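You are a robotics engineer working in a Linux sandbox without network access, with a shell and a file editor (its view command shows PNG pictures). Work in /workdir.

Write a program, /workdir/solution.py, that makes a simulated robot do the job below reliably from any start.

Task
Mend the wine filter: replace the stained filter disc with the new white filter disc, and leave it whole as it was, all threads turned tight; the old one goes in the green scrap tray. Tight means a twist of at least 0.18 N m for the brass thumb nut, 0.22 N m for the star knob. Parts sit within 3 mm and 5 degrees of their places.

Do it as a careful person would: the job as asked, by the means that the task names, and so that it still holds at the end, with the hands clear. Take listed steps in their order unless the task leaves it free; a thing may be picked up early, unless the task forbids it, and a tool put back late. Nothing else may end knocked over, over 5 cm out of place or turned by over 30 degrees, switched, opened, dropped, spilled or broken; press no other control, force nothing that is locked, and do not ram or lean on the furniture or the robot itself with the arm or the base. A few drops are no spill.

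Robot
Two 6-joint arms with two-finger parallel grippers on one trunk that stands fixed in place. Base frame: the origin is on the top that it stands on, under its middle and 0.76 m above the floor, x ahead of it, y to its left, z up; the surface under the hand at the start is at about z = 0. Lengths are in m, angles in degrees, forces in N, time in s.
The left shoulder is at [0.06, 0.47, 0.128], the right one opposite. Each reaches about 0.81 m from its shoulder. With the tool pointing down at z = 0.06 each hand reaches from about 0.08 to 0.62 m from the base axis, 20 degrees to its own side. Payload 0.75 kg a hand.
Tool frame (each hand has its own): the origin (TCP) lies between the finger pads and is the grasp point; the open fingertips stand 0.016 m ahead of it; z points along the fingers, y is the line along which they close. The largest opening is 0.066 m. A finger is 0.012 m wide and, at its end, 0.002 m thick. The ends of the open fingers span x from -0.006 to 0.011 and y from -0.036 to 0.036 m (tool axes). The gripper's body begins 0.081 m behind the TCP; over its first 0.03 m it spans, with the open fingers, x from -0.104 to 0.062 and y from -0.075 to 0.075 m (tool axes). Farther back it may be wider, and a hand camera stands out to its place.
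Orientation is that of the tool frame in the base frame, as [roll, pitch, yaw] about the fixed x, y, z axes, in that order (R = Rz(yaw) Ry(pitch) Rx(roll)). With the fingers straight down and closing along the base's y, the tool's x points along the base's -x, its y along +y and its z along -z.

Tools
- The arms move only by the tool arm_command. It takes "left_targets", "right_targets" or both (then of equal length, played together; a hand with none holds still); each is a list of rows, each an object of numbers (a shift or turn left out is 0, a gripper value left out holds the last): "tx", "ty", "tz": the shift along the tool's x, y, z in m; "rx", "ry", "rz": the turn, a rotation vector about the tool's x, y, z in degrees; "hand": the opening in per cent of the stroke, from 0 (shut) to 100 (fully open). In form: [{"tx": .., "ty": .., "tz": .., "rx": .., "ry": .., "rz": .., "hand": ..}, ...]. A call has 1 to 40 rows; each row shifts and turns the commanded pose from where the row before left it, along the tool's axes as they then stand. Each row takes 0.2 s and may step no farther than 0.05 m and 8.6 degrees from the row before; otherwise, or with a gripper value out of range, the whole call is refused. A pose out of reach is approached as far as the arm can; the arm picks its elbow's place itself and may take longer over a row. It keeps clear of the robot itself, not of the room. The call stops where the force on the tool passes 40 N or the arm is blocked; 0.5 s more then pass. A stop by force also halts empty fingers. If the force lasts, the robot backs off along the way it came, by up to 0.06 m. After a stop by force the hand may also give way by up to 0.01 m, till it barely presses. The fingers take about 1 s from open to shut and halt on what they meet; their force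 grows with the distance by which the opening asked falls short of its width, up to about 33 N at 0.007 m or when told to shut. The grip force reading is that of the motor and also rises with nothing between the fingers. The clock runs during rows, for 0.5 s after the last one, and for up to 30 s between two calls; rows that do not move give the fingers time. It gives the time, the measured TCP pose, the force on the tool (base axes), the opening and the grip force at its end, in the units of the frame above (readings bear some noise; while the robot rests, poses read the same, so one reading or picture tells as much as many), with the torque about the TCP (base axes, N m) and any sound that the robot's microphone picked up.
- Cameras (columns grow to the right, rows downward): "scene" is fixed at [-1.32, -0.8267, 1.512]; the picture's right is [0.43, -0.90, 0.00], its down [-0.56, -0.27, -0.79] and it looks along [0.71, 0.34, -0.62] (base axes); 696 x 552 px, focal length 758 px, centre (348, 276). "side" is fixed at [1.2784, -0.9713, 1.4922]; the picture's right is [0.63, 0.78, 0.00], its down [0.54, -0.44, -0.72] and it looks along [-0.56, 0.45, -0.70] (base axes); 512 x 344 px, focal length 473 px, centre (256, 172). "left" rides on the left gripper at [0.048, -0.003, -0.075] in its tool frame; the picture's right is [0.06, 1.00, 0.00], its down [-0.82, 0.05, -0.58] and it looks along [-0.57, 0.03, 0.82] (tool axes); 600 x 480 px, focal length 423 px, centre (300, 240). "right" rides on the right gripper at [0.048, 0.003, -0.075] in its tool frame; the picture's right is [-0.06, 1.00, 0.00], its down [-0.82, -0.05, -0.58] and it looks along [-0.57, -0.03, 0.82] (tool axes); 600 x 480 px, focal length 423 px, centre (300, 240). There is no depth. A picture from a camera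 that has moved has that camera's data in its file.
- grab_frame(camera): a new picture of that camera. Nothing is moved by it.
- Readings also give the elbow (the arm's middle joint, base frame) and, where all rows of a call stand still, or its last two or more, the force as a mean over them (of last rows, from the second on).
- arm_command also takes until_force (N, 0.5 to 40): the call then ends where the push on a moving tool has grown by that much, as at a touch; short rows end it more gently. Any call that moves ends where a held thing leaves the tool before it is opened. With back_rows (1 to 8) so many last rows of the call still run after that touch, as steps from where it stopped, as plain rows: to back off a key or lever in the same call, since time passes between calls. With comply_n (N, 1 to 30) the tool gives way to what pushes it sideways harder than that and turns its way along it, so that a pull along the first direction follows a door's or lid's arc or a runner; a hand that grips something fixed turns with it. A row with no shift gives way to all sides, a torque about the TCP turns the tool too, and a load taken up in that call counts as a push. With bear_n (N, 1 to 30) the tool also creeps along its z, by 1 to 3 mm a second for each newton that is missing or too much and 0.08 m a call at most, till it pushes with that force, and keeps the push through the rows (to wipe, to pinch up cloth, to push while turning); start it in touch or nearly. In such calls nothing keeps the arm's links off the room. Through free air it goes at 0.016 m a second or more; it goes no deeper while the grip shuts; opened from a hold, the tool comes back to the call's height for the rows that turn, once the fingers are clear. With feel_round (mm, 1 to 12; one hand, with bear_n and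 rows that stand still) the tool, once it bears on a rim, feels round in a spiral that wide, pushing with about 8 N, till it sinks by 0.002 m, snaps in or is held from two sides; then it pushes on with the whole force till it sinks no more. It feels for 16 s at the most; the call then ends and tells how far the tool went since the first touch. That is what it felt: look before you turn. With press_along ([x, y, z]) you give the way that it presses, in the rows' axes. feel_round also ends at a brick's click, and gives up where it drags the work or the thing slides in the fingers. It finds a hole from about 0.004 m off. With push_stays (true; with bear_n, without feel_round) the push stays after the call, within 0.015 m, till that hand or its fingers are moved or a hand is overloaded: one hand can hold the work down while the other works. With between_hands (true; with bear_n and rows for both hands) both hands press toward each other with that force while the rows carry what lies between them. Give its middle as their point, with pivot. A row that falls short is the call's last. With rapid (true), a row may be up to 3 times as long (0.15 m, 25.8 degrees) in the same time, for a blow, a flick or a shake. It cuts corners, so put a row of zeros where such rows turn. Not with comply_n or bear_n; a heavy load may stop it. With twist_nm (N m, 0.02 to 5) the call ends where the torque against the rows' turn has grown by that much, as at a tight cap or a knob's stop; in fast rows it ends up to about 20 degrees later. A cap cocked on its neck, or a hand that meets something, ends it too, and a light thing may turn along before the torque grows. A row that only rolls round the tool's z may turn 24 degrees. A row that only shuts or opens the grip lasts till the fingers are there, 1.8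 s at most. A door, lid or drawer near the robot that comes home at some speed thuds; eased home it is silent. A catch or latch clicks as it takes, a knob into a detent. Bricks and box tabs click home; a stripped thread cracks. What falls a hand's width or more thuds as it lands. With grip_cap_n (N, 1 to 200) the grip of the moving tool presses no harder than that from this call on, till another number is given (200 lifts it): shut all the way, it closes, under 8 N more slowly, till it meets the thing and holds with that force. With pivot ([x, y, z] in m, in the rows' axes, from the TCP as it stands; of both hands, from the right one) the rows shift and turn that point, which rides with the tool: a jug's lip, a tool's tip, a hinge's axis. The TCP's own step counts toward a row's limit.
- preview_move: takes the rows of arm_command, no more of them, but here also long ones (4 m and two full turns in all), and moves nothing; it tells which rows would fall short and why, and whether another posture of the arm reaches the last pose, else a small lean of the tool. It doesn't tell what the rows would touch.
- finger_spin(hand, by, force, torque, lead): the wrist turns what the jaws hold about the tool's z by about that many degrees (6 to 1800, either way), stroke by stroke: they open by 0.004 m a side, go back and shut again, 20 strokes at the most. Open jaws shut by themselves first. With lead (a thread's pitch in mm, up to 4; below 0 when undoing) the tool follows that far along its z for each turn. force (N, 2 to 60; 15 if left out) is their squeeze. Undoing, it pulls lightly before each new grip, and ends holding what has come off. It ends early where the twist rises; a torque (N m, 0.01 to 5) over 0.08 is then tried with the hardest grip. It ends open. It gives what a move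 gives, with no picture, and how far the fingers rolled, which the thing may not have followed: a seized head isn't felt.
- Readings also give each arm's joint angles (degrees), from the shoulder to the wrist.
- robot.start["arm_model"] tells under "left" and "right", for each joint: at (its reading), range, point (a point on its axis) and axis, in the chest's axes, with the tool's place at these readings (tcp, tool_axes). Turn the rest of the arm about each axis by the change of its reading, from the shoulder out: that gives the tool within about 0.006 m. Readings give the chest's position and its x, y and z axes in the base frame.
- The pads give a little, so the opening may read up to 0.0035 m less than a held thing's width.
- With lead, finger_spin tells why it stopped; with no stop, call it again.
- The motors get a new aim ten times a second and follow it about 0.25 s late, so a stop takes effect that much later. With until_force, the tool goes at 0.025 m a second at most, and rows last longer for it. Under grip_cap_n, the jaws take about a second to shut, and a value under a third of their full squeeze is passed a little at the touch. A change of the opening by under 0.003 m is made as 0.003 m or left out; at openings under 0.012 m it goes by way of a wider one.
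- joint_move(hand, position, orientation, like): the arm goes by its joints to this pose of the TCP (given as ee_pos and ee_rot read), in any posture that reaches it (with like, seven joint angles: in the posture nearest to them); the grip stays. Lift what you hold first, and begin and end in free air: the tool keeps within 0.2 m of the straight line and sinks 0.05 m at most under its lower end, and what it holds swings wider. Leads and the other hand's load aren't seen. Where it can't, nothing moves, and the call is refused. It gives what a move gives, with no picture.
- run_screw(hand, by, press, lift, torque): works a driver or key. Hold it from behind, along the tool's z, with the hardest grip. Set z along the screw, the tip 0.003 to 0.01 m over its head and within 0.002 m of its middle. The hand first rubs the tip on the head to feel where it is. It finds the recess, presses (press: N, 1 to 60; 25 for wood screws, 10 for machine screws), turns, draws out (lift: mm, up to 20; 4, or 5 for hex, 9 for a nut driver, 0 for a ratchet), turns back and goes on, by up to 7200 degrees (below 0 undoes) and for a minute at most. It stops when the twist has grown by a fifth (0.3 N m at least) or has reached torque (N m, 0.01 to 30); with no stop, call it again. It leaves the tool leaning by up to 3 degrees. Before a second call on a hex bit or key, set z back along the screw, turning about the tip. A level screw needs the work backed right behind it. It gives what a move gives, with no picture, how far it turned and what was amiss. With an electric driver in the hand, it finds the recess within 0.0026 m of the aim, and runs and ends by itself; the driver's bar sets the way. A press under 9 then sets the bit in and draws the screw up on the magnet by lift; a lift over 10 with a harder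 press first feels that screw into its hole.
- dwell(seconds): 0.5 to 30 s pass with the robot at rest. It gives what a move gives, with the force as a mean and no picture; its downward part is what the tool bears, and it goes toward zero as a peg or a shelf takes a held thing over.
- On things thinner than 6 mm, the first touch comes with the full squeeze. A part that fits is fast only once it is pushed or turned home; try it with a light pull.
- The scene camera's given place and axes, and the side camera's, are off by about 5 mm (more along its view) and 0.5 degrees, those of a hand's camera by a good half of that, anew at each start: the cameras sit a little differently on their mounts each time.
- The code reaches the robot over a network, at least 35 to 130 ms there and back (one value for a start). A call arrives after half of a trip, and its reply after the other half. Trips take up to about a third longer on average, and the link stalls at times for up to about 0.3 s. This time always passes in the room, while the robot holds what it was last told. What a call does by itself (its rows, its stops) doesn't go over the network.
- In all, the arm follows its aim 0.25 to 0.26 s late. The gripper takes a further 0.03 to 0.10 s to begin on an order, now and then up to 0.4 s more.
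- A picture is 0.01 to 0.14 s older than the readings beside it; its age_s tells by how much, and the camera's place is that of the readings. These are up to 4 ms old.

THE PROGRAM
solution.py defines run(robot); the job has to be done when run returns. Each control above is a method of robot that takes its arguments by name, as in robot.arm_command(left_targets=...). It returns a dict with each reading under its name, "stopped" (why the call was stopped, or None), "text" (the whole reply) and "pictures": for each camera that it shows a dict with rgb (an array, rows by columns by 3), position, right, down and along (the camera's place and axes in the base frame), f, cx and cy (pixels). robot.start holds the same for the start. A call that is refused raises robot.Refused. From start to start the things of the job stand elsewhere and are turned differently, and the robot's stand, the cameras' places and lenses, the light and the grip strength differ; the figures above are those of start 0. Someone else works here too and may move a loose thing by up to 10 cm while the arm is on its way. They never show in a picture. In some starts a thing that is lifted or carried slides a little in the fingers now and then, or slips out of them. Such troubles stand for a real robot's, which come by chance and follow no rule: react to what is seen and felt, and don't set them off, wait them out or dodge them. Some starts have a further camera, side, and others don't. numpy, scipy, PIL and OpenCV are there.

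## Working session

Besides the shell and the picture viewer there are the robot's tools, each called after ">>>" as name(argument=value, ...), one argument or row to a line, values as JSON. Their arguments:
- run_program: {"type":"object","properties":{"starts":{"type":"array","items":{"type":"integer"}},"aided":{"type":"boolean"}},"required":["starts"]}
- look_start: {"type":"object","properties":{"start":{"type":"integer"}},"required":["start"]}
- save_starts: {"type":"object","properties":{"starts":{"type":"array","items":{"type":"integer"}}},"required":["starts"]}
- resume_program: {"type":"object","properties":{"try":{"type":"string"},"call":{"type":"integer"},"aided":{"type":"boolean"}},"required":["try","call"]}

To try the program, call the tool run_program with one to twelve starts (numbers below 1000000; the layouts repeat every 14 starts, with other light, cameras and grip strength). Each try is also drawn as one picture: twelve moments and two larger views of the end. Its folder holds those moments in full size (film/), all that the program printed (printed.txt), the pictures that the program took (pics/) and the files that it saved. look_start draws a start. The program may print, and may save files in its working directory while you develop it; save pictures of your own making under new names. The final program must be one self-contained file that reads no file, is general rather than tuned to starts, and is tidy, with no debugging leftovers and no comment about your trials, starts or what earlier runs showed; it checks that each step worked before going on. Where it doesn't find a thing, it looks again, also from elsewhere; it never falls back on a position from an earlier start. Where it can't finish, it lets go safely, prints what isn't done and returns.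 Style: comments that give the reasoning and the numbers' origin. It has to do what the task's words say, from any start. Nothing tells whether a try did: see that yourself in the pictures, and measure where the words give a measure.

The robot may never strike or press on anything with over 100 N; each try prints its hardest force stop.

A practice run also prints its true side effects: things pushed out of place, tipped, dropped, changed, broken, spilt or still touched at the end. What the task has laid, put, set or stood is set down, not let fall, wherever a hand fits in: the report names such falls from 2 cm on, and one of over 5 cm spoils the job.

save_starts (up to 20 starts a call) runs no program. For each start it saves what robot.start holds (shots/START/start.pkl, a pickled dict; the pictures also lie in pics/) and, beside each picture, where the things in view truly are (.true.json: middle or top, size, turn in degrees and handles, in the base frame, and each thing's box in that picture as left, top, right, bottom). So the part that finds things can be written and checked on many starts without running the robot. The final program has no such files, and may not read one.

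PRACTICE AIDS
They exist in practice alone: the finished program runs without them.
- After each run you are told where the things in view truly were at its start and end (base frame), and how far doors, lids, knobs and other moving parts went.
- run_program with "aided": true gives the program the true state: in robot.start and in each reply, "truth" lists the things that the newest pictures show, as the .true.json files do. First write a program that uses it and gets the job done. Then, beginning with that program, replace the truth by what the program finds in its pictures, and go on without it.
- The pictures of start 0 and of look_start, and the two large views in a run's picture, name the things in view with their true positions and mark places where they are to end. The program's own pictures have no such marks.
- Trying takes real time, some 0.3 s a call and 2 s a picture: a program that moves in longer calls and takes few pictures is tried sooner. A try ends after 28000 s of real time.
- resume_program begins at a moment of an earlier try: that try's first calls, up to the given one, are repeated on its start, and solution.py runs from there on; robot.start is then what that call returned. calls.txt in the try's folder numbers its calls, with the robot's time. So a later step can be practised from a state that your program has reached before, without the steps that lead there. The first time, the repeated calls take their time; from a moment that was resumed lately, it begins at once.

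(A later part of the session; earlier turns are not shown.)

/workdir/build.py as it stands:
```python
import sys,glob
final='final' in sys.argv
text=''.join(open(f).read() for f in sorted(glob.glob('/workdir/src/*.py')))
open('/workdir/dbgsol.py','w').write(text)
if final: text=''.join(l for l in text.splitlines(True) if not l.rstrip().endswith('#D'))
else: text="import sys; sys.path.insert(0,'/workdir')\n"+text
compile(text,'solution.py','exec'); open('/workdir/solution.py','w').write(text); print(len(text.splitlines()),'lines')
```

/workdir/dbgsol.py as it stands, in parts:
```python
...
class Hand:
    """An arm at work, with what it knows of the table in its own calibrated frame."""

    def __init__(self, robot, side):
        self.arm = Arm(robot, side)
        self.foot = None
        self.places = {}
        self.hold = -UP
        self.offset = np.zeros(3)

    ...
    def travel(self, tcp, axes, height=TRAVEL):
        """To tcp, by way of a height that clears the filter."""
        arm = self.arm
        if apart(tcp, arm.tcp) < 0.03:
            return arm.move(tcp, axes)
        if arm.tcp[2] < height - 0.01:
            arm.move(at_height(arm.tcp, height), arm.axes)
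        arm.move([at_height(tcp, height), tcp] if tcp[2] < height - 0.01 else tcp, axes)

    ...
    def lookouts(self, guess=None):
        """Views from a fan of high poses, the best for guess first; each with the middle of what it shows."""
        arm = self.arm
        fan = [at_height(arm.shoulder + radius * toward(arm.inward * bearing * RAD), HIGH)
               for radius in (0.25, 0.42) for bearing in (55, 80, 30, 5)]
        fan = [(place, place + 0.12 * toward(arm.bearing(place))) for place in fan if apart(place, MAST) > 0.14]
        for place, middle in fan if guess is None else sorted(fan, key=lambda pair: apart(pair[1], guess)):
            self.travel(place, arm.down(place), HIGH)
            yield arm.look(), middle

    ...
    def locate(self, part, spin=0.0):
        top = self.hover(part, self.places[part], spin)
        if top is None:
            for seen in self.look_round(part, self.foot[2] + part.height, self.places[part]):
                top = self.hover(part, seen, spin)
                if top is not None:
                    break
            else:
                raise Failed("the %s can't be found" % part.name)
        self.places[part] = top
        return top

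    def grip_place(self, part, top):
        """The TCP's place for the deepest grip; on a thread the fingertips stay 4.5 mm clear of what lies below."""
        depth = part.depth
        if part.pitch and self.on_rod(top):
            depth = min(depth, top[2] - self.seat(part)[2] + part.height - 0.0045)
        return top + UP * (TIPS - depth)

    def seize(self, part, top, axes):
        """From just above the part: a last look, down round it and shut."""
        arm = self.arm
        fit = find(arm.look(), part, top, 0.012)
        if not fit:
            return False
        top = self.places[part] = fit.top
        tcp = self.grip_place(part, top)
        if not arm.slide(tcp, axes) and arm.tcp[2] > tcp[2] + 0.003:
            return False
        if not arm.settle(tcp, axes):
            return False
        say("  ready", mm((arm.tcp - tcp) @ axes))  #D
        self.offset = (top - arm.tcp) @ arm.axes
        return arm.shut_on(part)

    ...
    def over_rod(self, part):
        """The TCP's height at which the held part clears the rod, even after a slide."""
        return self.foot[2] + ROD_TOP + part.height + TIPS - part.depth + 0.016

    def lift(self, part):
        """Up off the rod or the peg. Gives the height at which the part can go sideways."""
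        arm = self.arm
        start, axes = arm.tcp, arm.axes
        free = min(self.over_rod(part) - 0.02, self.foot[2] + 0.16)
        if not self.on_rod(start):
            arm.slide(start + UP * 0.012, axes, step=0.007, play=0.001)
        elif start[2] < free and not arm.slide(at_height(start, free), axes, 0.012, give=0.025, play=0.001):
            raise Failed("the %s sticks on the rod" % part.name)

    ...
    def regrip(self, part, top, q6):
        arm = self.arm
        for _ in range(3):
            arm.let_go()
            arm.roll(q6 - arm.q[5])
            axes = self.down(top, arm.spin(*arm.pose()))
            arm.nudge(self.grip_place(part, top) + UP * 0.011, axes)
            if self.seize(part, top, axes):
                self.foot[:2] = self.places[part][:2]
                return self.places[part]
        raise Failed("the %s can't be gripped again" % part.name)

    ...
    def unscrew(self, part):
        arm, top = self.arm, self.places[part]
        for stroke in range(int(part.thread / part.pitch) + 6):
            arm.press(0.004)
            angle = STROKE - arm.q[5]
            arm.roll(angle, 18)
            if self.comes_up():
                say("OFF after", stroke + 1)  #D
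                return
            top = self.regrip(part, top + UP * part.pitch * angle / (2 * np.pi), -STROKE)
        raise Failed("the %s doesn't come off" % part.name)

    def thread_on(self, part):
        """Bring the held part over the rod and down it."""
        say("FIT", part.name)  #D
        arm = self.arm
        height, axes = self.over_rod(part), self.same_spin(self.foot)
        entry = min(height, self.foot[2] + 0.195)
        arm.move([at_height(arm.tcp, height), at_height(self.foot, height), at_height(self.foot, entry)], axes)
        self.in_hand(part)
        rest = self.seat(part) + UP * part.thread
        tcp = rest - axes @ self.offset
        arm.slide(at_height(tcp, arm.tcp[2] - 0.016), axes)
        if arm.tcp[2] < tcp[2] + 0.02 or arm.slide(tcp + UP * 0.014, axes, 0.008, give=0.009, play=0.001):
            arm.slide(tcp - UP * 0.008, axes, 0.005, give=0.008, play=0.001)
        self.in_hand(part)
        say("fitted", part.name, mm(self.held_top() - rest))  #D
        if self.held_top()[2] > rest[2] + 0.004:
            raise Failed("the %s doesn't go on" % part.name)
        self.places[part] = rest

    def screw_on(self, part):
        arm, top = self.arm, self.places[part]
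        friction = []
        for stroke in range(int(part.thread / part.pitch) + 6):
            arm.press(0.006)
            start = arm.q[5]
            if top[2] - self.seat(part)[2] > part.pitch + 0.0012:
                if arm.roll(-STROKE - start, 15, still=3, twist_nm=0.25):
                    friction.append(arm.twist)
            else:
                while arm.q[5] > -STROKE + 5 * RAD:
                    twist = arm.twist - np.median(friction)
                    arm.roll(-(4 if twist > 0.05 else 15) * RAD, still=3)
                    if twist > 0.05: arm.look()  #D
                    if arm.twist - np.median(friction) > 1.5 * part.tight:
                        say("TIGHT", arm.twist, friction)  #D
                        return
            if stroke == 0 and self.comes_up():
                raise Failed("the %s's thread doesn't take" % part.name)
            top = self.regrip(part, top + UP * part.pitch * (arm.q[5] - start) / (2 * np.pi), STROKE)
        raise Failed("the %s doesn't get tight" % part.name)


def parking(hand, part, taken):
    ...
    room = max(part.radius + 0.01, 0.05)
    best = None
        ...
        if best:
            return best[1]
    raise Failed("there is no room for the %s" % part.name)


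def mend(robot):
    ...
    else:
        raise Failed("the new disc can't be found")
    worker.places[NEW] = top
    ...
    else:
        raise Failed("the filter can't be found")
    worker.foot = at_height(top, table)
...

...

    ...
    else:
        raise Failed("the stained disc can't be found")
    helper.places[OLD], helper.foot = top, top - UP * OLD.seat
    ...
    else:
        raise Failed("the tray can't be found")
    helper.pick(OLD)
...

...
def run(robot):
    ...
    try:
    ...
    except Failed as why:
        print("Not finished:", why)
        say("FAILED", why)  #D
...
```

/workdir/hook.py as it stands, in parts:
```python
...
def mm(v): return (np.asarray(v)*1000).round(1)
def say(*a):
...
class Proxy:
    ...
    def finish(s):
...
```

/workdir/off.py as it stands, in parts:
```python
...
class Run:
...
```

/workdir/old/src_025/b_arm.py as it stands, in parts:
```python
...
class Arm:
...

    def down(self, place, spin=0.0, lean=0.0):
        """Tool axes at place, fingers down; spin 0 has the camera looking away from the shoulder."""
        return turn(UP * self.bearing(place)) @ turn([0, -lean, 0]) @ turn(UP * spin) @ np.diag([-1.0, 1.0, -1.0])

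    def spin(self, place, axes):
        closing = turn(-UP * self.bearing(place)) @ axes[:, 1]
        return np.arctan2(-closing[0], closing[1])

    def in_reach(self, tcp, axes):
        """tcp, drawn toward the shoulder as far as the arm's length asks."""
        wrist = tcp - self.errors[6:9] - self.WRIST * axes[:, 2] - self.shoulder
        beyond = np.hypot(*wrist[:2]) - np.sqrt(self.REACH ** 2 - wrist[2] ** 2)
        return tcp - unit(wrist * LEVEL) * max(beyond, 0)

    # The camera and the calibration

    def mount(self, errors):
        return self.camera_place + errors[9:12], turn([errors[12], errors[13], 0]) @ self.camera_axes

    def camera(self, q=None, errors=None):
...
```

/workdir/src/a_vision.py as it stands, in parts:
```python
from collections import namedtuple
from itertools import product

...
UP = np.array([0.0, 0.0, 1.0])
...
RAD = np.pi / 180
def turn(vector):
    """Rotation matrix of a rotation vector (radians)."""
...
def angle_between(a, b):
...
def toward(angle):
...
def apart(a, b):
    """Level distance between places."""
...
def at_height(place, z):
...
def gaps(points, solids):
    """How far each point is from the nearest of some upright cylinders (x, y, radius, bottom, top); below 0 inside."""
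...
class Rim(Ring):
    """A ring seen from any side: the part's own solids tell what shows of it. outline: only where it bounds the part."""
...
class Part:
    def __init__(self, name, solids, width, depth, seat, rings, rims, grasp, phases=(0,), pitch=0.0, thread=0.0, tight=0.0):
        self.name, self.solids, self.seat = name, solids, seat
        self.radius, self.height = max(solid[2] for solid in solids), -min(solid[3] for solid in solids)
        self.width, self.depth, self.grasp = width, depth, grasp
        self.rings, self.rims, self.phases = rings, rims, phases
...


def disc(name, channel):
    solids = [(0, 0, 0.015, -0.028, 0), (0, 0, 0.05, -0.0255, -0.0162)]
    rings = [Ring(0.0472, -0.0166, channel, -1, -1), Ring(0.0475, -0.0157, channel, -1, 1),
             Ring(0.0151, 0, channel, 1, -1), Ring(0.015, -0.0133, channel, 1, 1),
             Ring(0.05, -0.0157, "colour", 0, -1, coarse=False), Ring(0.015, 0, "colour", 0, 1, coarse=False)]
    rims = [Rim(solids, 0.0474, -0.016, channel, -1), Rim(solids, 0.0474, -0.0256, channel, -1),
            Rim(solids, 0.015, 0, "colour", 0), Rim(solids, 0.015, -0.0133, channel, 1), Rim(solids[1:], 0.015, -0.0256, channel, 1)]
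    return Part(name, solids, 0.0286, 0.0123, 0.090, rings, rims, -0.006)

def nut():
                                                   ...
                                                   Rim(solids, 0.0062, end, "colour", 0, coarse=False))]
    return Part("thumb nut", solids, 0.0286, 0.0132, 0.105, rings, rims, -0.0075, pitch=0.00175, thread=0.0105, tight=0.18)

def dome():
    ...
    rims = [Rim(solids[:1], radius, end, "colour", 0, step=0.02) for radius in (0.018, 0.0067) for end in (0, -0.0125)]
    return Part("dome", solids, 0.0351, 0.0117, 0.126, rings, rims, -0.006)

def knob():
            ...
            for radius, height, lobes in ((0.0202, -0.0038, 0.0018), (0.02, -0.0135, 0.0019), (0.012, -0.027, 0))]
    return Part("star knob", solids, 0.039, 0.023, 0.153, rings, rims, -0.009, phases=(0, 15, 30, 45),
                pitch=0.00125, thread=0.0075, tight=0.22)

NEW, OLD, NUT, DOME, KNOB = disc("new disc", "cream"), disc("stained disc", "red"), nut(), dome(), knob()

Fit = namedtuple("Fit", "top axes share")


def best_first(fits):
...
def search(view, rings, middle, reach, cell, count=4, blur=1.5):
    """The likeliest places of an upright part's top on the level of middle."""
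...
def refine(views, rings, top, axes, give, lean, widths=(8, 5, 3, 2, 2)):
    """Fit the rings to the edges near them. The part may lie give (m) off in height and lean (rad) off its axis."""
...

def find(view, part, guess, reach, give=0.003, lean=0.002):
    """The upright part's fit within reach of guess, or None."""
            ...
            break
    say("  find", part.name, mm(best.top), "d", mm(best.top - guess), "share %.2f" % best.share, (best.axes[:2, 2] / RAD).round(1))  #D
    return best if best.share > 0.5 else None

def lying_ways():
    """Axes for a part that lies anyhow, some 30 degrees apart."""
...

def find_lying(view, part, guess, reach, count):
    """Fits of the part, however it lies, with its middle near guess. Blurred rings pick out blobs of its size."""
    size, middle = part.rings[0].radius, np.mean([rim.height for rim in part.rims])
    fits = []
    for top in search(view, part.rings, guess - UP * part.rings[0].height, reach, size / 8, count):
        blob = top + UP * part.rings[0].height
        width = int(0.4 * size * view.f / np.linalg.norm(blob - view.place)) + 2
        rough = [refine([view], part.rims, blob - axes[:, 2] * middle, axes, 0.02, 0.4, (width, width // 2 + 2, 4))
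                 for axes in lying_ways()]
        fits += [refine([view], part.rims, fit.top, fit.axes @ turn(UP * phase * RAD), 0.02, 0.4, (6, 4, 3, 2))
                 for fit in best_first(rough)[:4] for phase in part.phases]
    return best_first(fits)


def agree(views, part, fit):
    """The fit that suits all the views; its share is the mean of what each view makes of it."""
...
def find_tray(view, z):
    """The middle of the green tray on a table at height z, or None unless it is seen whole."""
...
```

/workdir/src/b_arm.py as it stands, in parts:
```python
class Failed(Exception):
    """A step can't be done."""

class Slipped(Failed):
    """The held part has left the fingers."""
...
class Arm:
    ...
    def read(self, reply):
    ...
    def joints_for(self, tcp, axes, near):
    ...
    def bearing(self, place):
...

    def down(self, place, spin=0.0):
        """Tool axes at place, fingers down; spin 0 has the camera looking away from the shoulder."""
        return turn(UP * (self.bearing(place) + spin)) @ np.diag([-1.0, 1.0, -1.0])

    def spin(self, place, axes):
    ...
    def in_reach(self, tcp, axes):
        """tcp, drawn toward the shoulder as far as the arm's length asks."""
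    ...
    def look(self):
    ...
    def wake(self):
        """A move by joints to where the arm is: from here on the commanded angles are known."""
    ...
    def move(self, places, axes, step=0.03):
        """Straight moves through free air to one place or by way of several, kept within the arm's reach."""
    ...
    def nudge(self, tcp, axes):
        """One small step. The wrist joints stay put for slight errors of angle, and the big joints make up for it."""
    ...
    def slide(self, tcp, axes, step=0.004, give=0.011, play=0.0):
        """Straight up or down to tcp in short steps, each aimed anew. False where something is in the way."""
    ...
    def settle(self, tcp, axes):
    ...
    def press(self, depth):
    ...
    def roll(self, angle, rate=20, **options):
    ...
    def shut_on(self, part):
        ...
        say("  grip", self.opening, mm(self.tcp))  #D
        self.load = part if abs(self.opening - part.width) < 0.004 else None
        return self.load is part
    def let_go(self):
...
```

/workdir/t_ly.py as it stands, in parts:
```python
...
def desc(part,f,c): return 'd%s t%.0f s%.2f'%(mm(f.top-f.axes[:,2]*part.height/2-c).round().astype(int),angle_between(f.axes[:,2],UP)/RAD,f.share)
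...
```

```bash
cd /workdir && python3 - <<'E'
s=open('src/a_vision.py').read()
s=s.replace('''def disc(name, channel):
    solids = [(0, 0, 0.015, -0.028, 0), (0, 0, 0.05, -0.0255, -0.0162)]
''','''def disc(name, channel, seat):
    solids = [(0, 0, 0.015, -0.028, 0), (0, 0, 0.05, -0.0248, -0.0162)]
''')
s=s.replace('''    rims = [Rim(solids, 0.0474, -0.016, channel, -1), Rim(solids, 0.0474, -0.0256, channel, -1),
            Rim(solids, 0.015, 0, "colour", 0), Rim(solids, 0.015, -0.0133, channel, 1), Rim(solids[1:], 0.015, -0.0256, channel, 1)]
    return Part(name, solids, 0.0286, 0.0123, 0.090, rings, rims, -0.006)''','''    step = 0.15 if channel == "red" else 0.04
    rims = [Rim(solids, 0.0474, -0.0162, channel, -1, step=step), Rim(solids, 0.0474, -0.0246, channel, -1, step=step),
            Rim(solids, 0.015, -0.0133, channel, 1, step=step), Rim(solids, 0.015, -0.0276, channel, 1, step=step),
            Rim(solids, 0.015, 0, "colour", 0)]
    return Part(name, solids, 0.0286, 0.0123, seat, rings, rims, -0.006, -0.0204)''')
s=s.replace("rims, grasp, phases","rims, grasp, waist, phases").replace("self.width, self.depth, self.grasp = width, depth, grasp","self.width, self.depth, self.grasp, self.waist = width, depth, grasp, waist")
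s=s.replace("rings, rims, -0.0075, pitch","rings, rims, -0.0075, -0.0075, pitch").replace("0.126, rings, rims, -0.006)","0.126, rings, rims, -0.006, -0.00625)").replace("rings, rims, -0.009, phases","rings, rims, -0.009, -0.0087, phases")
s=s.replace('''NEW, OLD, NUT, DOME, KNOB = disc("new disc", "cream"), disc("stained disc", "red"), nut(), dome(), knob()''','''LOWER, OLD, NEW = disc("lower disc", "cream", 0.062), disc("stained disc", "red", 0.090), disc("new disc", "cream", 0.090)
NUT, DOME, KNOB = nut(), dome(), knob()''')
s=s.replace('''Fit = namedtuple("Fit", "top axes share")
''','''
class Fit(namedtuple("Fit", "top axes share")):
    """A part's pose (the middle of its top, its axes) and the share of its edges that the pictures bear out."""

    @property
    def tilt(self):
        return angle_between(self.axes[:, 2], UP)

    def at(self, height):
        return self.top + self.axes[:, 2] * height

    def turned_over(self, part):
        return Fit(self.at(2 * part.waist), self.axes * [1, -1, -1], self.share)
''')
s=s.replace("def find(view, part, guess, reach, give=0.003, lean=0.002):","def find(view, part, guess, reach, give=0.003, lean=0.002, least=0.5):").replace("best.share > 0.5 else None","best.share > least else None")
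a=s.index("def find_lying"); b=s.index("def agree")
s=s[:a]+'''def find_lying(view, part, guess, reach, count):
    """Fits of the part, however it lies, with its waist near guess. Blurred rings pick out blobs of its size."""
    size, fits = part.rings[0].radius, []
    for top in search(view, part.rings, guess - UP * part.waist, reach, size / 8, count):
        blob = top + UP * part.waist
        width = int(0.4 * size * view.f / np.linalg.norm(blob - view.place)) + 2
        rough = [refine([view], part.rims, blob - axes[:, 2] * part.waist, axes, 0.02, 0.4, (width, width // 2 + 2, 4))
                 for axes in lying_ways()]
        for fit in best_first(rough)[:4]:
            fits += [refine([view], part.rims, way.top, way.axes @ turn(UP * phase * RAD), 0.02, 0.4, (10, 6, 4, 3, 2))
                     for way in (fit, fit.turned_over(part)) for phase in part.phases[::2]]
    return best_first(fits)


'''+s[b:]
open('src/a_vision.py','w').write(s)

s=open('src/b_arm.py').read()
s=s.replace('''    def down(self, place, spin=0.0):
        """Tool axes at place, fingers down; spin 0 has the camera looking away from the shoulder."""
        return turn(UP * (self.bearing(place) + spin)) @ np.diag([-1.0, 1.0, -1.0])
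''','''    def down(self, place, spin=0.0, lean=0.0):
        """Tool axes at place, fingers down. Spin 0 has the camera looking away from the shoulder; a lean tips the
        fingers toward the camera's side and leaves the line along which they close level."""
        return turn(UP * (self.bearing(place) + spin)) @ np.diag([-1.0, 1.0, -1.0]) @ turn([0, lean, 0])

    def reaches(self, tcp, spin, lean):
        """Whether the arm can lean so above tcp and go down to it, clear of the stretched wrist (where IK flips)."""
        q = self.q * [1, 1, 1, 0, 1, 1] + [self.bearing(tcp) - self.bearing(self.tcp), 0, 0, 0, 0, spin - self.spin(*self.pose())]
        above = at_height(tcp, max(tcp[2] + 0.05, 0.2))
        try:
            for place, share in ((above, 0), (above, 0.5), (above, 1), (tcp + UP * 0.03, 1), (tcp, 1)):
                axes = self.down(tcp, spin, lean * share)
                q = self.joints_for(self.in_reach(place, axes), axes, q)
                if q[4] < 15 * RAD:
                    return False
        except Failed:
            return False
        return np.linalg.norm(self.pose(q)[0] - tcp) < 0.001 and abs(q[5]) < 168 * RAD
''')
s=s.replace("abs(self.opening - part.width) < 0.004 else","-0.004 < self.opening - part.width < 0.006 else")
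open('src/b_arm.py','w').write(s)
E
cat > src/c_job.py <<'E'


TIPS = 0.016
ROD_TOP = 0.134
TRAVEL = 0.2
HIGH = 0.32
MAST = np.zeros(3)
STROKE = 165 * RAD
SPIN = 155 * RAD
LEAN = 45 * RAD


def hand_points(opening):
    """Points on the fingers and the hand's body in the tool frame, and the margin that each should keep."""
    fingers = [(x + slope * back, side * (opening / 2 + 0.001 + flare * back), TIPS - back)
               for back in (0, 0.01, 0.02, 0.035, 0.05, 0.07) for side in (-1, 1)
               for x, slope in ((-0.0014, -0.355), (0.0084, 0.2)) for flare in (0.1, 0.435)]
    body = [(x, y, z) for x in np.linspace(-0.104, 0.062, 8) for y in np.linspace(-0.075, 0.075, 7) for z in (-0.081, -0.14)
            if abs(x) < 0.035 or abs(y) < 0.03]
    points = np.array(fingers + body + [(0.062, 0, -0.065), (0, 0, -0.2), (0, 0, -0.25)])
    return points, 0.001 + 0.05 * (TIPS - points[:, 2]) + 2 * (TIPS - points[:, 2]) ** 3


class Hand:
    """An arm at work, with what it knows of the table in its own calibrated frame."""

    def __init__(self, robot, side):
        self.arm = Arm(robot, side)
        self.foot = None
        self.board = None
        self.stack = []
        self.places = {}
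        self.spots = {}
        self.fallen = set()
        self.lean = 0.0
        self.offset, self.held_axes = np.zeros(3), np.eye(3)

    # What stands where

    def seat(self, part):
        return self.foot + UP * part.seat

    def on_rod(self, place):
        return apart(place, self.foot) < 0.012

    def things(self, part):
        """What stands about, but for part, as upright cylinders."""
        x, y, z = self.foot
        solids = [(x, y, 2, z - 1, z), (x, y, 0.082, z, z + 0.034), (x, y, 0.006, z, z + ROD_TOP), (*MAST[:2], 0.045, z, 1),
                  (x + 5.29, y, 5, z + 0.03, z + 0.21)]
        if self.board is not None:
            solids.append((*self.board[:2], 0.085, z, z + 0.0135))
        for other, top in {**self.places, **{other: self.seat(other) for other in self.stack}}.items():
            if other is not part:
                solids += [(*top[:2], radius, top[2] + low, top[2] + high) for _, _, radius, low, high in other.solids]
        return solids

    def free_spots(self, part):
        """Places on the table where the part and the hand have room, the nearest to the filter first."""
        room = max(part.radius + 0.01, 0.05)
        taken = [(self.board, 0.106)] + [(spot, other.radius + 0.025) for other, spot in self.spots.items() if other is not part]
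        for radius in np.arange(0.115 + room, 0.4, 0.01):
            ring = [self.foot + radius * toward(angle) for angle in np.arange(0, 360, 5) * RAD]
            ring = [(min(apart(spot, place) - size for place, size in taken), tuple(spot)) for spot in ring
                    if 0.24 < apart(spot, self.arm.shoulder) < 0.48 and apart(spot, MAST) > 0.19 and spot[0] > 0]
            yield from (np.array(spot) for gap, spot in sorted(ring, reverse=True) if gap > room)

    def reserve(self, part):
        self.spots[part] = next(self.free_spots(part), None)
        if self.spots[part] is None:
            raise Failed("there is no room for the %s" % part.name)

    # Looking

    def travel(self, tcp, axes, height=TRAVEL):
        """To tcp, by way of a height that clears the filter."""
        arm = self.arm
        if apart(tcp, arm.tcp) < 0.03:
            return arm.move(tcp, axes)
        if arm.tcp[2] < height - 0.01:
            arm.move(at_height(arm.tcp, height), arm.axes)
        arm.move([at_height(tcp, height), tcp] if tcp[2] < height - 0.01 else tcp, axes)

    def rest(self):
        place = at_height(self.arm.shoulder + 0.22 * toward(self.arm.inward * 10 * RAD), HIGH)
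        self.travel(place, self.arm.down(place), HIGH)

    def lookouts(self, guess=None):
        """Views from a fan of high poses, the best for guess first; each with the middle of what it shows."""
        arm = self.arm
        fan = [at_height(arm.shoulder + radius * toward(arm.inward * bearing * RAD), HIGH)
               for radius, bearings in ((0.25, (55, 80, 30, 5)), (0.42, (55, 80, 30, 5)), (0.15, (35, 95))) for bearing in bearings]
        fan = [(place, place + 0.12 * toward(arm.bearing(place))) for place in fan if apart(place, MAST) > 0.14]
        for place, middle in fan if guess is None else sorted(fan, key=lambda pair: apart(pair[1], guess)):
            self.travel(place, arm.down(place), HIGH)
            yield arm.look(), middle

    def look_round(self, part, z, guess=None, give=0.003, lean=0.002):
        for view, middle in self.lookouts(guess):
            fit = find(view, part, at_height(middle, z), 0.25, give, lean)
            if fit:
                yield fit.top

    def look_at(self, point, spin, back, z):
        """A view of point from the height z and so far back, turned by spin degrees; None if the mast is in the way."""
        arm = self.arm
        heading = arm.bearing(point) - arm.inward * spin * RAD
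        place = at_height(point - back * toward(heading), z)
        if apart(place, MAST) < 0.15 or apart(place, arm.shoulder) < 0.14:
            return None
        place = arm.in_reach(place, arm.down(place))
        spin = arm.spin(place, turn(UP * (heading - arm.bearing(place))) @ arm.down(place))
        self.travel(place, arm.down(place, np.clip(spin, -SPIN, SPIN)))
        return arm.look()

    def calibrate(self, part, top, poses):
        arm = self.arm
        sightings = []
        for pose in poses:
            view = self.look_at(top, *pose)
            fit = view and find(view, part, top, 0.06, 0.015, 0.2)
            if fit:
                sightings.append((arm.q, (fit.top - view.place) @ view.axes, fit.axes[:, 2] @ view.axes))
                top, worst = arm.calibrate(sightings)
                say("cal", mm(top), mm(worst), (arm.errors[:6] / RAD).round(1))  #D
        return top if len(sightings) >= 4 and worst < 0.005 else None

    def plain_axes(self, part, top, spin):
        """Tool axes for the grip from above. The fingers lean outward only by as much as the arm needs to reach."""
        highest = at_height(top, self.foot[2] + 0.182) if part is OLD and self.on_rod(top) else top + UP * 0.03
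        for self.lean in np.arange(0, -41, -4) * RAD:
            if apart(self.arm.in_reach(highest, self.arm.down(top, 0.0, self.lean)), highest) == 0:
                break
        return self.arm.down(top, 0.0 if self.lean else spin, self.lean)

    def hover(self, part, top, spin=0.0):
        """The top of the upright part that is expected at top, from close by; None if it isn't there."""
        self.travel(top + UP * 0.06, self.plain_axes(part, top, spin))
        fit = find(self.arm.look(), part, top, 0.035)
        return fit and fit.top

    def possible(self, part, fit):
        """Whether the part can lie so: not in the table, not in the air, and not where the lower disc is."""
        lowest = (fit.top + part.hull @ fit.axes.T)[:, 2].min() - self.foot[2]
        return (-0.012 < lowest < (ROD_TOP + 0.015 if apart(fit.top, self.foot) < 0.13 else 0.1)
                and np.linalg.norm(fit.at(part.waist) - self.seat(LOWER) - UP * LOWER.waist) > 0.014)

    def inspect(self, part, point):
        """The pose of a part that lies anyhow at point, from three sides; None if it isn't that part."""
        z = max(point[2] + 0.11, TRAVEL)
        views = (self.look_at(point, spin, 0.08, z) for spin in (0, 70, -70, 130, -130, 35, -35))
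        views = list(islice(filter(None, views), 3))
        fits = [agree(views, part, fit) for view in views for fit in find_lying(view, part, point, 0.045, 2)[:3]]
        fits += [agree(views, part, fit.turned_over(part)) for fit in best_first(fits)[:2]]
        fits = [fit for fit in fits if fit.share > 0.5 and self.possible(part, fit)]
        say("  inspect", part.name, [(mm(f.at(-part.height / 2)).tolist(), round(f.tilt / RAD), f.share.round(2).item()) for f in best_first(fits)[:3]])  #D
        # The nut and the dome's neck look the same from both ends: they count as top up if they can be.
        favour = 0.15 if part in (NUT, DOME) else 0.0
        return max(fits, key=lambda fit: fit.share + favour * (fit.tilt < 90 * RAD), default=None)

    def seek(self, part):
        """The pose of a part that isn't where or as it was left."""
        say("SEEK", part.name)  #D
        for view, middle in self.lookouts(self.places[part]):
            fits = [fit for z in (0.02, 0.11) for fit in find_lying(view, part, at_height(middle, self.foot[2] + z), 0.25, 5)]
            fits = [fit for fit in best_first(fits) if fit.share > 0.5 and self.possible(part, fit)]
            for _ in range(2):
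                if fits:
                    point = fits[0].at(part.waist)
                    say("  candidate", mm(point), round(fits[0].tilt / RAD), "%.2f" % fits[0].share)  #D
                    fit = self.inspect(part, point)
                    if fit:
                        return fit
                    fits = [fit for fit in fits if np.linalg.norm(fit.at(part.waist) - point) > 0.04]
        raise Lost("the %s can't be found" % part.name)

    # Taking and setting down

    def grip_place(self, part, top):
        """The TCP's place for the deepest grip; on a thread the fingertips stay 4.5 mm clear of what lies below."""
        depth = part.depth
        if part.pitch and self.on_rod(top):
            depth = min(depth, top[2] - self.seat(part)[2] + part.height - 0.0045)
        return top + UP * (TIPS - depth)

    def close_in(self, part, fit, tcp, axes):
        """Down round the part to tcp, and shut. Whether the part is held."""
        arm = self.arm
        if not arm.slide(tcp, axes) and arm.tcp[2] > tcp[2] + 0.003:
            return False
        if not arm.settle(tcp, axes) and part in self.stack:
            return False
        say("  ready", mm((arm.tcp - tcp) @ axes))  #D
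        self.offset, self.held_axes = (fit.top - arm.tcp) @ arm.axes, axes.T @ fit.axes
        return arm.shut_on(part)

    def seize(self, part, top, axes):
        """From just above the upright part: a last look, down round it and shut."""
        fit = find(self.arm.look(), part, top, 0.012)
        if not fit:
            return False
        self.places[part] = fit.top
        if part in self.stack:
            self.foot[:2] = fit.top[:2]
        return self.close_in(part, fit, self.grip_place(part, fit.top), axes)

    def pick(self, part, top, spin):
        say("PICK", part.name)  #D
        axes = self.plain_axes(part, top, spin)
        self.travel(top + UP * 0.035, axes)
        if not (self.arm.slide(self.grip_place(part, top) + UP * 0.014, axes, step=0.007) and self.seize(part, top, axes)):
            raise Failed("the %s wasn't gripped" % part.name)

    def in_hand(self, part):
        """Measure anew where the held, upright part's top lies in the tool frame: it may have slid."""
        arm = self.arm
        fit = find(arm.look(), part, self.held_top(), 0.008, 0.004, 0.1, least=0.4)
        if fit:
            say("held", part.name, mm((fit.top - arm.tcp) @ arm.axes), "slid", mm((fit.top - arm.tcp) @ arm.axes - self.offset), ((fit.axes[:, 2] @ arm.axes)[:2] / RAD).round(1), "share %.2f" % fit.share, arm.opening)  #D
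            self.offset = (fit.top - arm.tcp) @ arm.axes

    def held_top(self):
        return self.arm.tcp + self.arm.axes @ self.offset

    def hang(self, part, axes):
        """How far the held part hangs below the TCP."""
        return -((self.offset + part.hull @ self.held_axes.T) @ axes.T)[:, 2].min()

    def present_spin(self):
        return np.clip(self.arm.spin(*self.arm.pose()), -SPIN, SPIN)

    def over_rod(self, part, axes):
        """The TCP's height at which the held part clears the rod, even after a slide."""
        return self.foot[2] + ROD_TOP + self.hang(part, axes) + 0.016

    def lift(self, part):
        """Up off the rod, the peg or the table."""
        arm = self.arm
        start, axes = arm.tcp, arm.axes
        free = min(self.over_rod(part, axes) - 0.02, self.foot[2] + 0.16)
        if not self.on_rod(self.held_top()):
            arm.slide(start + UP * 0.012, axes, step=0.007, play=0.001)
        elif start[2] < free and not arm.slide(at_height(start, free), axes, 0.012, give=0.025, play=0.001):
            raise Failed("the %s sticks on the rod" % part.name)
        if part in self.stack:
            self.stack.remove(part)

    def put_down(self, part, spot, spin):
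        say("PUT", part.name, mm(spot))  #D
        arm = self.arm
        axes = arm.down(spot, spin, self.lean)
        height = self.over_rod(part, axes)
        arm.move([at_height(arm.tcp, height), at_height(spot, height), spot + UP * (self.hang(part, axes) + 0.04)], axes)
        upright = angle_between(axes @ self.held_axes[:, 2], UP) < 8 * RAD
        if upright:
            self.in_hand(part)
        tcp = at_height(spot - axes @ self.offset, spot[2] + self.hang(part, axes))
        arm.move(tcp + UP * 0.014, axes)
        arm.slide(tcp - UP * 0.01, axes, 0.005, give=0.007)
        say("down at", mm(arm.tcp - tcp))  #D
        self.places[part] = at_height(self.held_top(), spot[2] + part.height)
        arm.let_go()
        arm.move(at_height(arm.tcp, self.places[part][2] + 0.06), axes)
        self.fallen.discard(part)

    # A part that has fallen or been moved

    def room(self, tcp, axes, things, opening=0.066):
        """By how much the hand at this pose keeps its margins to the things."""
        points, margins = hand_points(opening)
        return (gaps(tcp + points @ axes.T, things) - margins).min()

    def choose_grip(self, part, fit, passed):
        """TCP, spin and lean for a grip across the part's axis, as nearly from its top as the arm and the room allow.
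        The fingers close along a level line, so that the hand can come straight down."""
        arm, things = self.arm, self.things(part)
        point, axis = fit.at(part.grasp), fit.axes[:, 2]
        across = (np.arctan2(axis[1], axis[0]) - arm.bearing(point)) % (15 * RAD)
        grips = []
        for spin, lean in product(across + np.arange(-180, 166, 15) * RAD, np.linspace(-LEAN, LEAN, 9)):
            axes = arm.down(point, spin, lean)
            held = axis @ axes
            askew = abs(np.arctan2(held[0], -held[2]))
            if abs(held[1]) > 0.2 or askew > 150 * RAD or any(abs(spin - other) < 40 * RAD for other in passed):
                continue
            for past in (0.013, 0.009, 0.006, 0.003):
                tcp = point - axes @ [0.003, 0, TIPS - past]
                room = min(self.room(tcp, axes, things),
                           self.room((tcp - fit.top) @ fit.axes, fit.axes.T @ axes, part.solids, part.width + 0.012))
                cost = (askew + 0.8 * abs(lean) + 2 * abs(held[1]) + 0.05 * abs(spin) + (askew > LEAN + 15 * RAD)
                        + 0.002 / past - 20 * min(room, 0.01) - 400 * min(room, 0))
                grips.append((cost, tuple(tcp), spin, lean))
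        for cost, tcp, spin, lean in sorted(grips):
            if arm.reaches(np.array(tcp), spin, lean):
                say("  grip plan", mm(np.array(tcp)), round(spin / RAD), round(lean / RAD), "cost %.2f" % cost)  #D
                return np.array(tcp), spin, lean
        raise Lost("the %s lies where the hand can't take it" % part.name)

    def choose_spot(self, part, leans):
        """A spot and a spin at which the hand can lean by each of these angles."""
        arm, things, now = self.arm, self.things(part), self.present_spin()
        best = None
        for spot in chain([self.spots[part]], [] if part is OLD else self.free_spots(part)):
            for spin in sorted(np.arange(-150, 151, 30) * RAD, key=lambda spin: abs(spin - now)):
                tcp = spot + UP * max(self.hang(part, arm.down(spot, spin, leans[0])), 0.025)
                room = min(self.room(tcp, arm.down(spot, spin, lean), things) for lean in leans)
                if (best is None or room > best[0] + 0.002) and all(arm.reaches(tcp, spin, lean) for lean in leans):
                    if room > 0:
                        return spot, spin
                    best = room, spot, spin
        if best is None:
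            raise Failed("there is no room to stand the %s up" % part.name)
        return best[1:]

    def stand_up(self, part, fit, passed):
        """Take the part as it lies and set it down on its spot: upright if the hand's lean allows, else on its side,
        from where the next grip can stand it up. passed holds the spins of grips that have come to nothing."""
        say("STAND UP", part.name, mm(fit.top), round(fit.tilt / RAD))  #D
        arm = self.arm
        tcp, spin, lean = self.choose_grip(part, fit, passed)
        passed.append(spin)
        axes, above = arm.down(tcp, spin, lean), at_height(tcp, max(tcp[2] + 0.07, TRAVEL))
        self.travel(above, arm.down(tcp, spin))
        arm.move(above, axes)
        arm.move(tcp + UP * 0.045, axes)
        seen = refine([arm.look()], part.rims, fit.top, fit.axes, 0.002, 0.03, (14, 10, 6, 3, 2))
        say("  last look", mm(seen.top - fit.top), "%.2f" % seen.share)  #D
        if seen.share > 0.45 and np.linalg.norm(seen.top - fit.top) < 0.01:
            fit, tcp = seen, tcp + seen.at(part.grasp) - fit.at(part.grasp)
        if not (arm.slide(tcp + UP * 0.012, axes, step=0.008) and self.close_in(part, fit, tcp, axes)):
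            raise Failed("the %s wasn't gripped" % part.name)
        passed.clear()
        self.lift(part)
        askew = np.arctan2(self.held_axes[0, 2], -self.held_axes[2, 2])
        aim = 0.0 if abs(askew) < LEAN + 25 * RAD else np.sign(askew) * np.pi / 2
        self.lean = np.clip(askew - aim, -LEAN, LEAN)
        spot, new_spin = self.choose_spot(part, [self.lean, -np.sign(aim) * LEAN] if aim else [self.lean])
        self.spots[part] = spot
        height = max(TRAVEL, *(self.over_rod(part, arm.down(tcp, spin, tilt)) for tilt in (lean, 0, self.lean)))
        arm.move(at_height(arm.tcp, height), axes)
        if abs(lean) + abs(self.lean) > 20 * RAD:
            arm.move(at_height(arm.tcp, height), arm.down(tcp, spin))
            arm.move(at_height(spot, height), arm.down(spot, new_spin))
            arm.move(at_height(spot, height), arm.down(spot, new_spin, self.lean))
        self.put_down(part, spot, new_spin)
        self.straighten()
        if aim:
            self.fallen.add(part)

    def straighten(self):
        """Straight up, and the fingers straight down again."""
        arm = self.arm
        above = at_height(arm.tcp, max(arm.tcp[2], TRAVEL))
        arm.move(above, arm.axes)
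        arm.move(above, arm.down(above, self.present_spin()))

    # Threads

    def regrip(self, part, top, q6):
        arm = self.arm
        for _ in range(3):
            arm.let_go()
            arm.roll(q6 - arm.q[5])
            axes = arm.down(top, arm.spin(*arm.pose()))
            arm.nudge(self.grip_place(part, top) + UP * 0.011, axes)
            if self.seize(part, top, axes):
                return self.places[part]
        raise Failed("the %s can't be gripped again" % part.name)

    def comes_up(self):
        arm = self.arm
        return arm.slide(arm.tcp + UP * 0.008, arm.down(arm.tcp, arm.spin(*arm.pose())), give=0.0075, play=0.001)

    def unscrew(self, part):
        arm, top = self.arm, self.places[part]
        for stroke in range(int(part.thread / part.pitch) + 6):
            arm.press(0.004)
            angle = STROKE - arm.q[5]
            arm.roll(angle, 18)
            if self.comes_up():
                say("OFF after", stroke + 1)  #D
                return
            top = self.regrip(part, top + UP * part.pitch * angle / (2 * np.pi), -STROKE)
        raise Failed("the %s doesn't come off" % part.name)

    def thread_on(self, part):
        """Bring the held part over the rod and down it."""
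        say("FIT", part.name)  #D
        arm = self.arm
        axes = arm.down(self.foot, self.present_spin(), self.lean)
        height = self.over_rod(part, axes)
        entry = min(height, self.foot[2] + 0.195)
        arm.move([at_height(arm.tcp, height), at_height(self.foot, height), at_height(self.foot, entry)], axes)
        self.in_hand(part)
        rest = self.seat(part) + UP * part.thread
        tcp = rest - axes @ self.offset
        arm.slide(at_height(tcp, arm.tcp[2] - 0.016), axes)
        if arm.tcp[2] < tcp[2] + 0.02 or arm.slide(tcp + UP * 0.014, axes, 0.008, give=0.009, play=0.001):
            arm.slide(tcp - UP * 0.008, axes, 0.005, give=0.008, play=0.001)
        self.in_hand(part)
        say("fitted", part.name, mm(self.held_top() - rest))  #D
        if self.held_top()[2] > rest[2] + 0.0045:
            raise Failed("the %s doesn't go on" % part.name)
        self.places[part] = rest
        self.stack.append(part)

    def screw_on(self, part):
        arm, top = self.arm, self.places[part]
        friction = []
        for stroke in range(int(part.thread / part.pitch) + 6):
            arm.press(0.006)
            start = arm.q[5]
            if top[2] - self.seat(part)[2] > part.pitch + 0.0012:
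                if arm.roll(-STROKE - start, 15, still=3, twist_nm=0.25):
                    friction.append(arm.twist)
            else:
                free, firm = np.median(friction or [0.16]), 0
                while arm.q[5] > -STROKE + 5 * RAD:
                    arm.roll(-(4 if arm.twist - free > 0.05 else 15) * RAD, still=3)
                    firm = firm + 1 if arm.twist - free > 1.25 * part.tight else 0
                    if arm.twist - free > 1.6 * part.tight or firm == 3:
                        say("TIGHT", arm.twist, friction)  #D
                        return
            if stroke == 0 and self.comes_up():
                raise Failed("the %s's thread doesn't take" % part.name)
            top = self.regrip(part, top + UP * part.pitch * (arm.q[5] - start) / (2 * np.pi), STROKE)
        raise Failed("the %s doesn't get tight" % part.name)

    # The steps of the job

    def locate(self, part, spin, passed):
        """The top of the part, upright on the rod or on its spot. One that is elsewhere is first brought to its spot."""
        for _ in range(5):
            top = None if part in self.fallen else self.hover(part, self.places[part], spin)
            if top is not None:
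                self.places[part] = top
                return top
            fit = self.seek(part)
            self.places[part] = fit.top
            if part in self.stack:
                if fit.tilt < 4 * RAD and -0.004 < fit.top[2] - self.seat(part)[2] < part.thread + 0.004:
                    self.foot[:2] = fit.top[:2]
                    self.fallen.discard(part)
                    continue
                self.stack.remove(part)
            self.fallen.add(part)
            if part not in self.spots:
                self.reserve(part)
            self.stand_up(part, fit, passed)
        raise Failed("the %s doesn't stay upright" % part.name)

    def centre(self):
        """Find the filter's axis by the uppermost part on it, and see that this sits at its height."""
        part = self.stack[-1]
        for guess in chain([self.seat(part)], self.look_round(part, self.seat(part)[2], self.foot)):
            top = self.hover(part, guess)
            say("SEATED", part.name, top is not None and mm(top - self.seat(part)))  #D
            if top is not None and -0.005 < top[2] - self.seat(part)[2] < 0.003:
                if part.pitch or apart(top, self.foot) > 0.0015:
                    self.foot[:2] = top[:2]
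                self.places[part] = top
                return
        raise Failed("the %s isn't seen in its place" % part.name)

    def take_off(self, part, passed):
        spin = -SPIN if part.pitch else 0.0
        top = self.locate(part, spin, passed)
        if part in self.stack or apart(top, self.spots[part]) > 0.04:
            self.pick(part, top, spin)
            if part.pitch and part in self.stack:
                self.unscrew(part)
            self.lift(part)
            self.put_down(part, self.spots[part], self.present_spin())
            self.locate(part, self.present_spin(), passed)

    def put_on(self, part, passed):
        spin = SPIN if part.pitch else 0.0
        self.pick(part, self.locate(part, spin, passed), spin)
        if part not in self.stack or not part.pitch:
            self.lift(part)
            self.thread_on(part)
        if part.pitch:
            self.screw_on(part)
        self.arm.let_go()
        self.arm.move(at_height(self.arm.tcp, self.seat(part)[2] + 0.06), self.arm.axes)
        self.centre()
        self.spots.pop(part, None)

    def withdraw(self):
        """Leave a step that went wrong: what is held is set down on its spot, or left on its thread; the hand goes up."""
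        arm, part = self.arm, self.arm.load
        if part and not (part.pitch and part in self.stack and not self.comes_up()):
            if part not in self.spots:
                self.reserve(part)
            self.lift(part)
            self.put_down(part, self.spots[part], self.present_spin())
        arm.let_go()
        self.straighten()

    def persist(self, step, part):
        """Do a step; after a slip or a miss, look afresh and do it again."""
        passed, failed = [], False
        for _ in range(6):
            try:
                if failed:
                    self.withdraw()
                    if self.stack[-1] is not part:
                        self.centre()
                return step(part, passed)
            except Lost:
                raise
            except Failed as why:
                print("Trying again:", why)
                say("AGAIN", why)  #D
                failed = True
                if isinstance(why, Slipped):
                    self.fallen.add(part)
                    self.places[part] = self.held_top()
        raise Failed("the %s couldn't be brought to its place" % part.name)


def survey(worker):
    """Calibrate the left arm on the new disc, find the filter, and choose where its parts are to wait."""
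    for top in worker.look_round(NEW, 0.042, give=0.015, lean=0.2):
        top = worker.calibrate(NEW, top, [(50, 0.08, 0.25), (-40, 0.09, 0.2), (10, 0.06, 0.13), (70, 0.1, 0.21),
                                          (-120, 0.08, 0.21), (130, 0.15, 0.22), (135, 0.2, 0.21)])
        if top is not None:
            break
    else:
        raise Failed("the new disc can't be found")
    worker.places[NEW], worker.board = top, top - UP * 0.042
    table = worker.board[2]
    for top in worker.look_round(KNOB, table + KNOB.seat, np.array([0.2, 0, 0])):
        top = worker.hover(KNOB, top)
        if top is not None:
            break
    else:
        raise Failed("the filter can't be found")
    worker.foot, worker.stack = at_height(top, table), [LOWER, OLD, NUT, DOME, KNOB]
    for part in (DOME, KNOB, NUT):
        worker.reserve(part)


def scrap(helper, guess):
    """Calibrate the right arm on the stained disc, find the tray, and lay the disc in it."""
    for top in helper.look_round(OLD, OLD.seat, guess, give=0.015, lean=0.2):
        top = helper.calibrate(OLD, top, [(-25, 0.15, 0.27), (40, 0.1, 0.22), (0, 0.12, 0.25), (-25, 0.07, 0.19),
                                          (-55, 0.11, 0.24), (-85, 0.08, 0.21)])
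        if top is not None:
            break
    else:
        raise Failed("the stained disc can't be found")
    helper.places[OLD], helper.foot, helper.stack = top, top - UP * OLD.seat, [LOWER, OLD]
    for _ in range(3):
        trays = (find_tray(view, helper.foot[2]) for view, _ in helper.lookouts(helper.spots.get(OLD)))
        helper.spots[OLD] = tray = next((tray for tray in trays if tray is not None), None)
        if tray is None:
            raise Failed("the tray can't be found")
        if OLD not in helper.stack and apart(helper.places[OLD], tray) < 0.03:
            return
        helper.persist(helper.take_off, OLD)
    raise Failed("the stained disc isn't in the tray")


def mend(worker, helper):
    helper.rest()
    survey(worker)
    for part in (KNOB, DOME, NUT):
        worker.places[part] = worker.seat(part)
        worker.persist(worker.take_off, part)
    worker.rest()
    scrap(helper, worker.foot)
    helper.rest()
    worker.stack.remove(OLD)
    worker.centre()
    for part in (NEW, NUT, DOME, KNOB):
        worker.persist(worker.put_on, part)
    worker.rest()


def run(robot):
    robot = Proxy(robot)  #D
    hands = Hand(robot, "left"), Hand(robot, "right")
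    try:
        for hand in hands:
            hand.arm.wake()
        mend(*hands)
        print("The filter is mended.")
    except (Failed, robot.Refused) as why:
        print("Not finished:", why)
        say("FAILED", why)  #D
        for hand in hands:
            try:
                hand.withdraw()
                hand.rest()
            except (Failed, robot.Refused) as why:
                print("The %s hand isn't clear:" % hand.arm.side, why)
    finally:  #D
        robot.finish()  #D
E
python3 - <<'E'
s=open('/workdir/src/a_vision.py').read().replace("from itertools import product","from itertools import chain, islice, product"); open('/workdir/src/a_vision.py','w').write(s)
s=open('/workdir/src/b_arm.py').read().replace('''class Slipped(Failed):''','''class Lost(Failed):
    """A part is out of sight or out of reach; trying again won't help."""


class Slipped(Failed):'''); open('/workdir/src/b_arm.py','w').write(s)
E
python3 build.py; cat > t_ly2.py <<'E'
from t_ly import *
hook.VERBOSE=True
class R0: pass
for run,ns,part,c,t in C:
    R=Run(run,3); ns=ns or [v[2] for v in R.views if 'shot' in v[0]]; V=[R.view(n) for n in ns]; c=np.array(c)-[.006,.004,0]; t0=time.time()
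    R0.start=R.log[0][2]; hook.VERBOSE=False; h=Hand(R0,'left'); h.arm=V[0].arm; h.foot=np.array([0.2389,-0.0106,0.0007]); h.board=np.array([.264,.2044,0.0007]); it=iter(V)
    h.stack=[LOWER]+([OLD,NUT,DOME] if run<31 else []); h.places={NEW:h.board+UP*.042} if run<31 else {}
    for p in (DOME,KNOB,NUT): h.reserve(p)
    if run>31 and part in (NUT,NEW): h.places[DOME]=h.spots[DOME]+UP*.096
    if run<31: del h.spots[DOME]
    if part not in h.spots: h.reserve(part)
    h.look_at=lambda *a: next(it,None)
    f=h.inspect(part,c+[.012,-.008,.015+(0.03 if part is DOME and t<90 else -0.04 if part is DOME else 0)])
    print(run,part.name,t,'| ',f and desc(part,f,c),'%.1fs'%(time.time()-t0),end=' ')
    if f:
      try:
        t0=time.time(); tcp,spin,lean=h.choose_grip(part,f,[]); axes=h.arm.down(tcp,spin,lean)
        h.offset,h.held_axes=(f.top-tcp)@axes,axes.T@f.axes
        askew=np.arctan2(h.held_axes[0,2],-h.held_axes[2,2]); aim=0.0 if abs(askew)<LEAN+25*RAD else np.sign(askew)*np.pi/2; l2=np.clip(askew-aim,-LEAN,LEAN)
        spot,s2=h.choose_spot(part,[l2,-np.sign(aim)*LEAN] if aim else [l2])
        print('spin %.0f lean %.0f askew %.0f past %.0f room %.0f ->'%(spin/RAD,lean/RAD,askew/RAD,16-((f.at(part.grasp)-tcp)@axes)[2]*1000,1000*h.room(tcp,axes,h.things(part))),mm(spot[:2]).round(),round(s2/RAD),round(l2/RAD),'%.1fs'%(time.time()-t0),end='')
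      except Failed as e: print(e,end='')
    print()
print({p.name:mm(s) for p,s in h.spots.items()})
E
python3 t_ly2.py
```

```text
1298 lines
marks left 116 [ 0.2 -2.8  1.9]
marks right 116 [-2.8 -2.6  0.1]
27 star knob 90 |  d[0 3 4] t83 s0.71 0.5s spin 53 lean -45 askew 38 past 13 room 10 -> [419. 170.] -60 38 0.0s
28 star knob 0 |  d[0 0 1] t0 s0.69 1.6s spin 8 lean 0 askew 0 past 13 room 15 -> [419. 170.] -90 0 0.2s
29 star knob 180 |  d[0 0 1] t179 s0.68 1.1s spin -17 lean -45 askew 135 past 6 room 1 -> [419. 170.] -60 45 0.2s
30 star knob 0 |  d[0 1 1] t0 s0.80 1.1s spin -22 lean 0 askew -0 past 13 room 4 -> [419. 170.] -90 0 0.2s
32 thumb nut 169 |  d[0 0 1] t11 s0.74 0.8s spin -22 lean 0 askew 11 past 6 room 0 -> [406. 280.] -90 11 0.2s
32 new disc 62 |  d[0 0 1] t63 s0.88 1.8s spin -3 lean -34 askew 29 past 6 room 28 -> [338. 361.] -90 29 0.0s
32 dome 180 |  d[0 0 5] t179 s0.79 1.0s spin -19 lean 45 askew -134 past 6 room -9 -> [ 86. 172.] -90 -44 0.1s
32 star knob 180 |  d[0 0 0] t180 s0.70 1.1s spin -88 lean 34 askew -146 past 6 room 0 -> [419. 170.] -60 -45 0.1s
33 thumb nut 11 |  d[0 0 0] t10 s0.74 0.8s spin -52 lean 0 askew 10 past 6 room -0 -> [406. 280.] -90 10 0.2s
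33 dome 49 |  d[0 0 1] t49 s0.87 1.1s spin 21 lean -45 askew 4 past 3 room 49 -> [ 86. 172.] -90 4 0.1s
33 new disc 180 |  d[ 0  0 -1] t180 s0.89 1.2s spin 23 lean -34 askew 146 past 3 room -2 -> [338. 361.] -90 45 0.1s
33 star knob 180 |  d[-1  2  2] t158 s0.55 1.4s spin 31 lean 22 askew -138 past 3 room -9 -> [419. 170.] -60 -45 0.1s
{'dome': array([ 85.9, 171.7,   0.7]), 'star knob': array([419.2, 169.7,   0.7]), 'thumb nut': array([406.4, 279.5,   0.7])}
```

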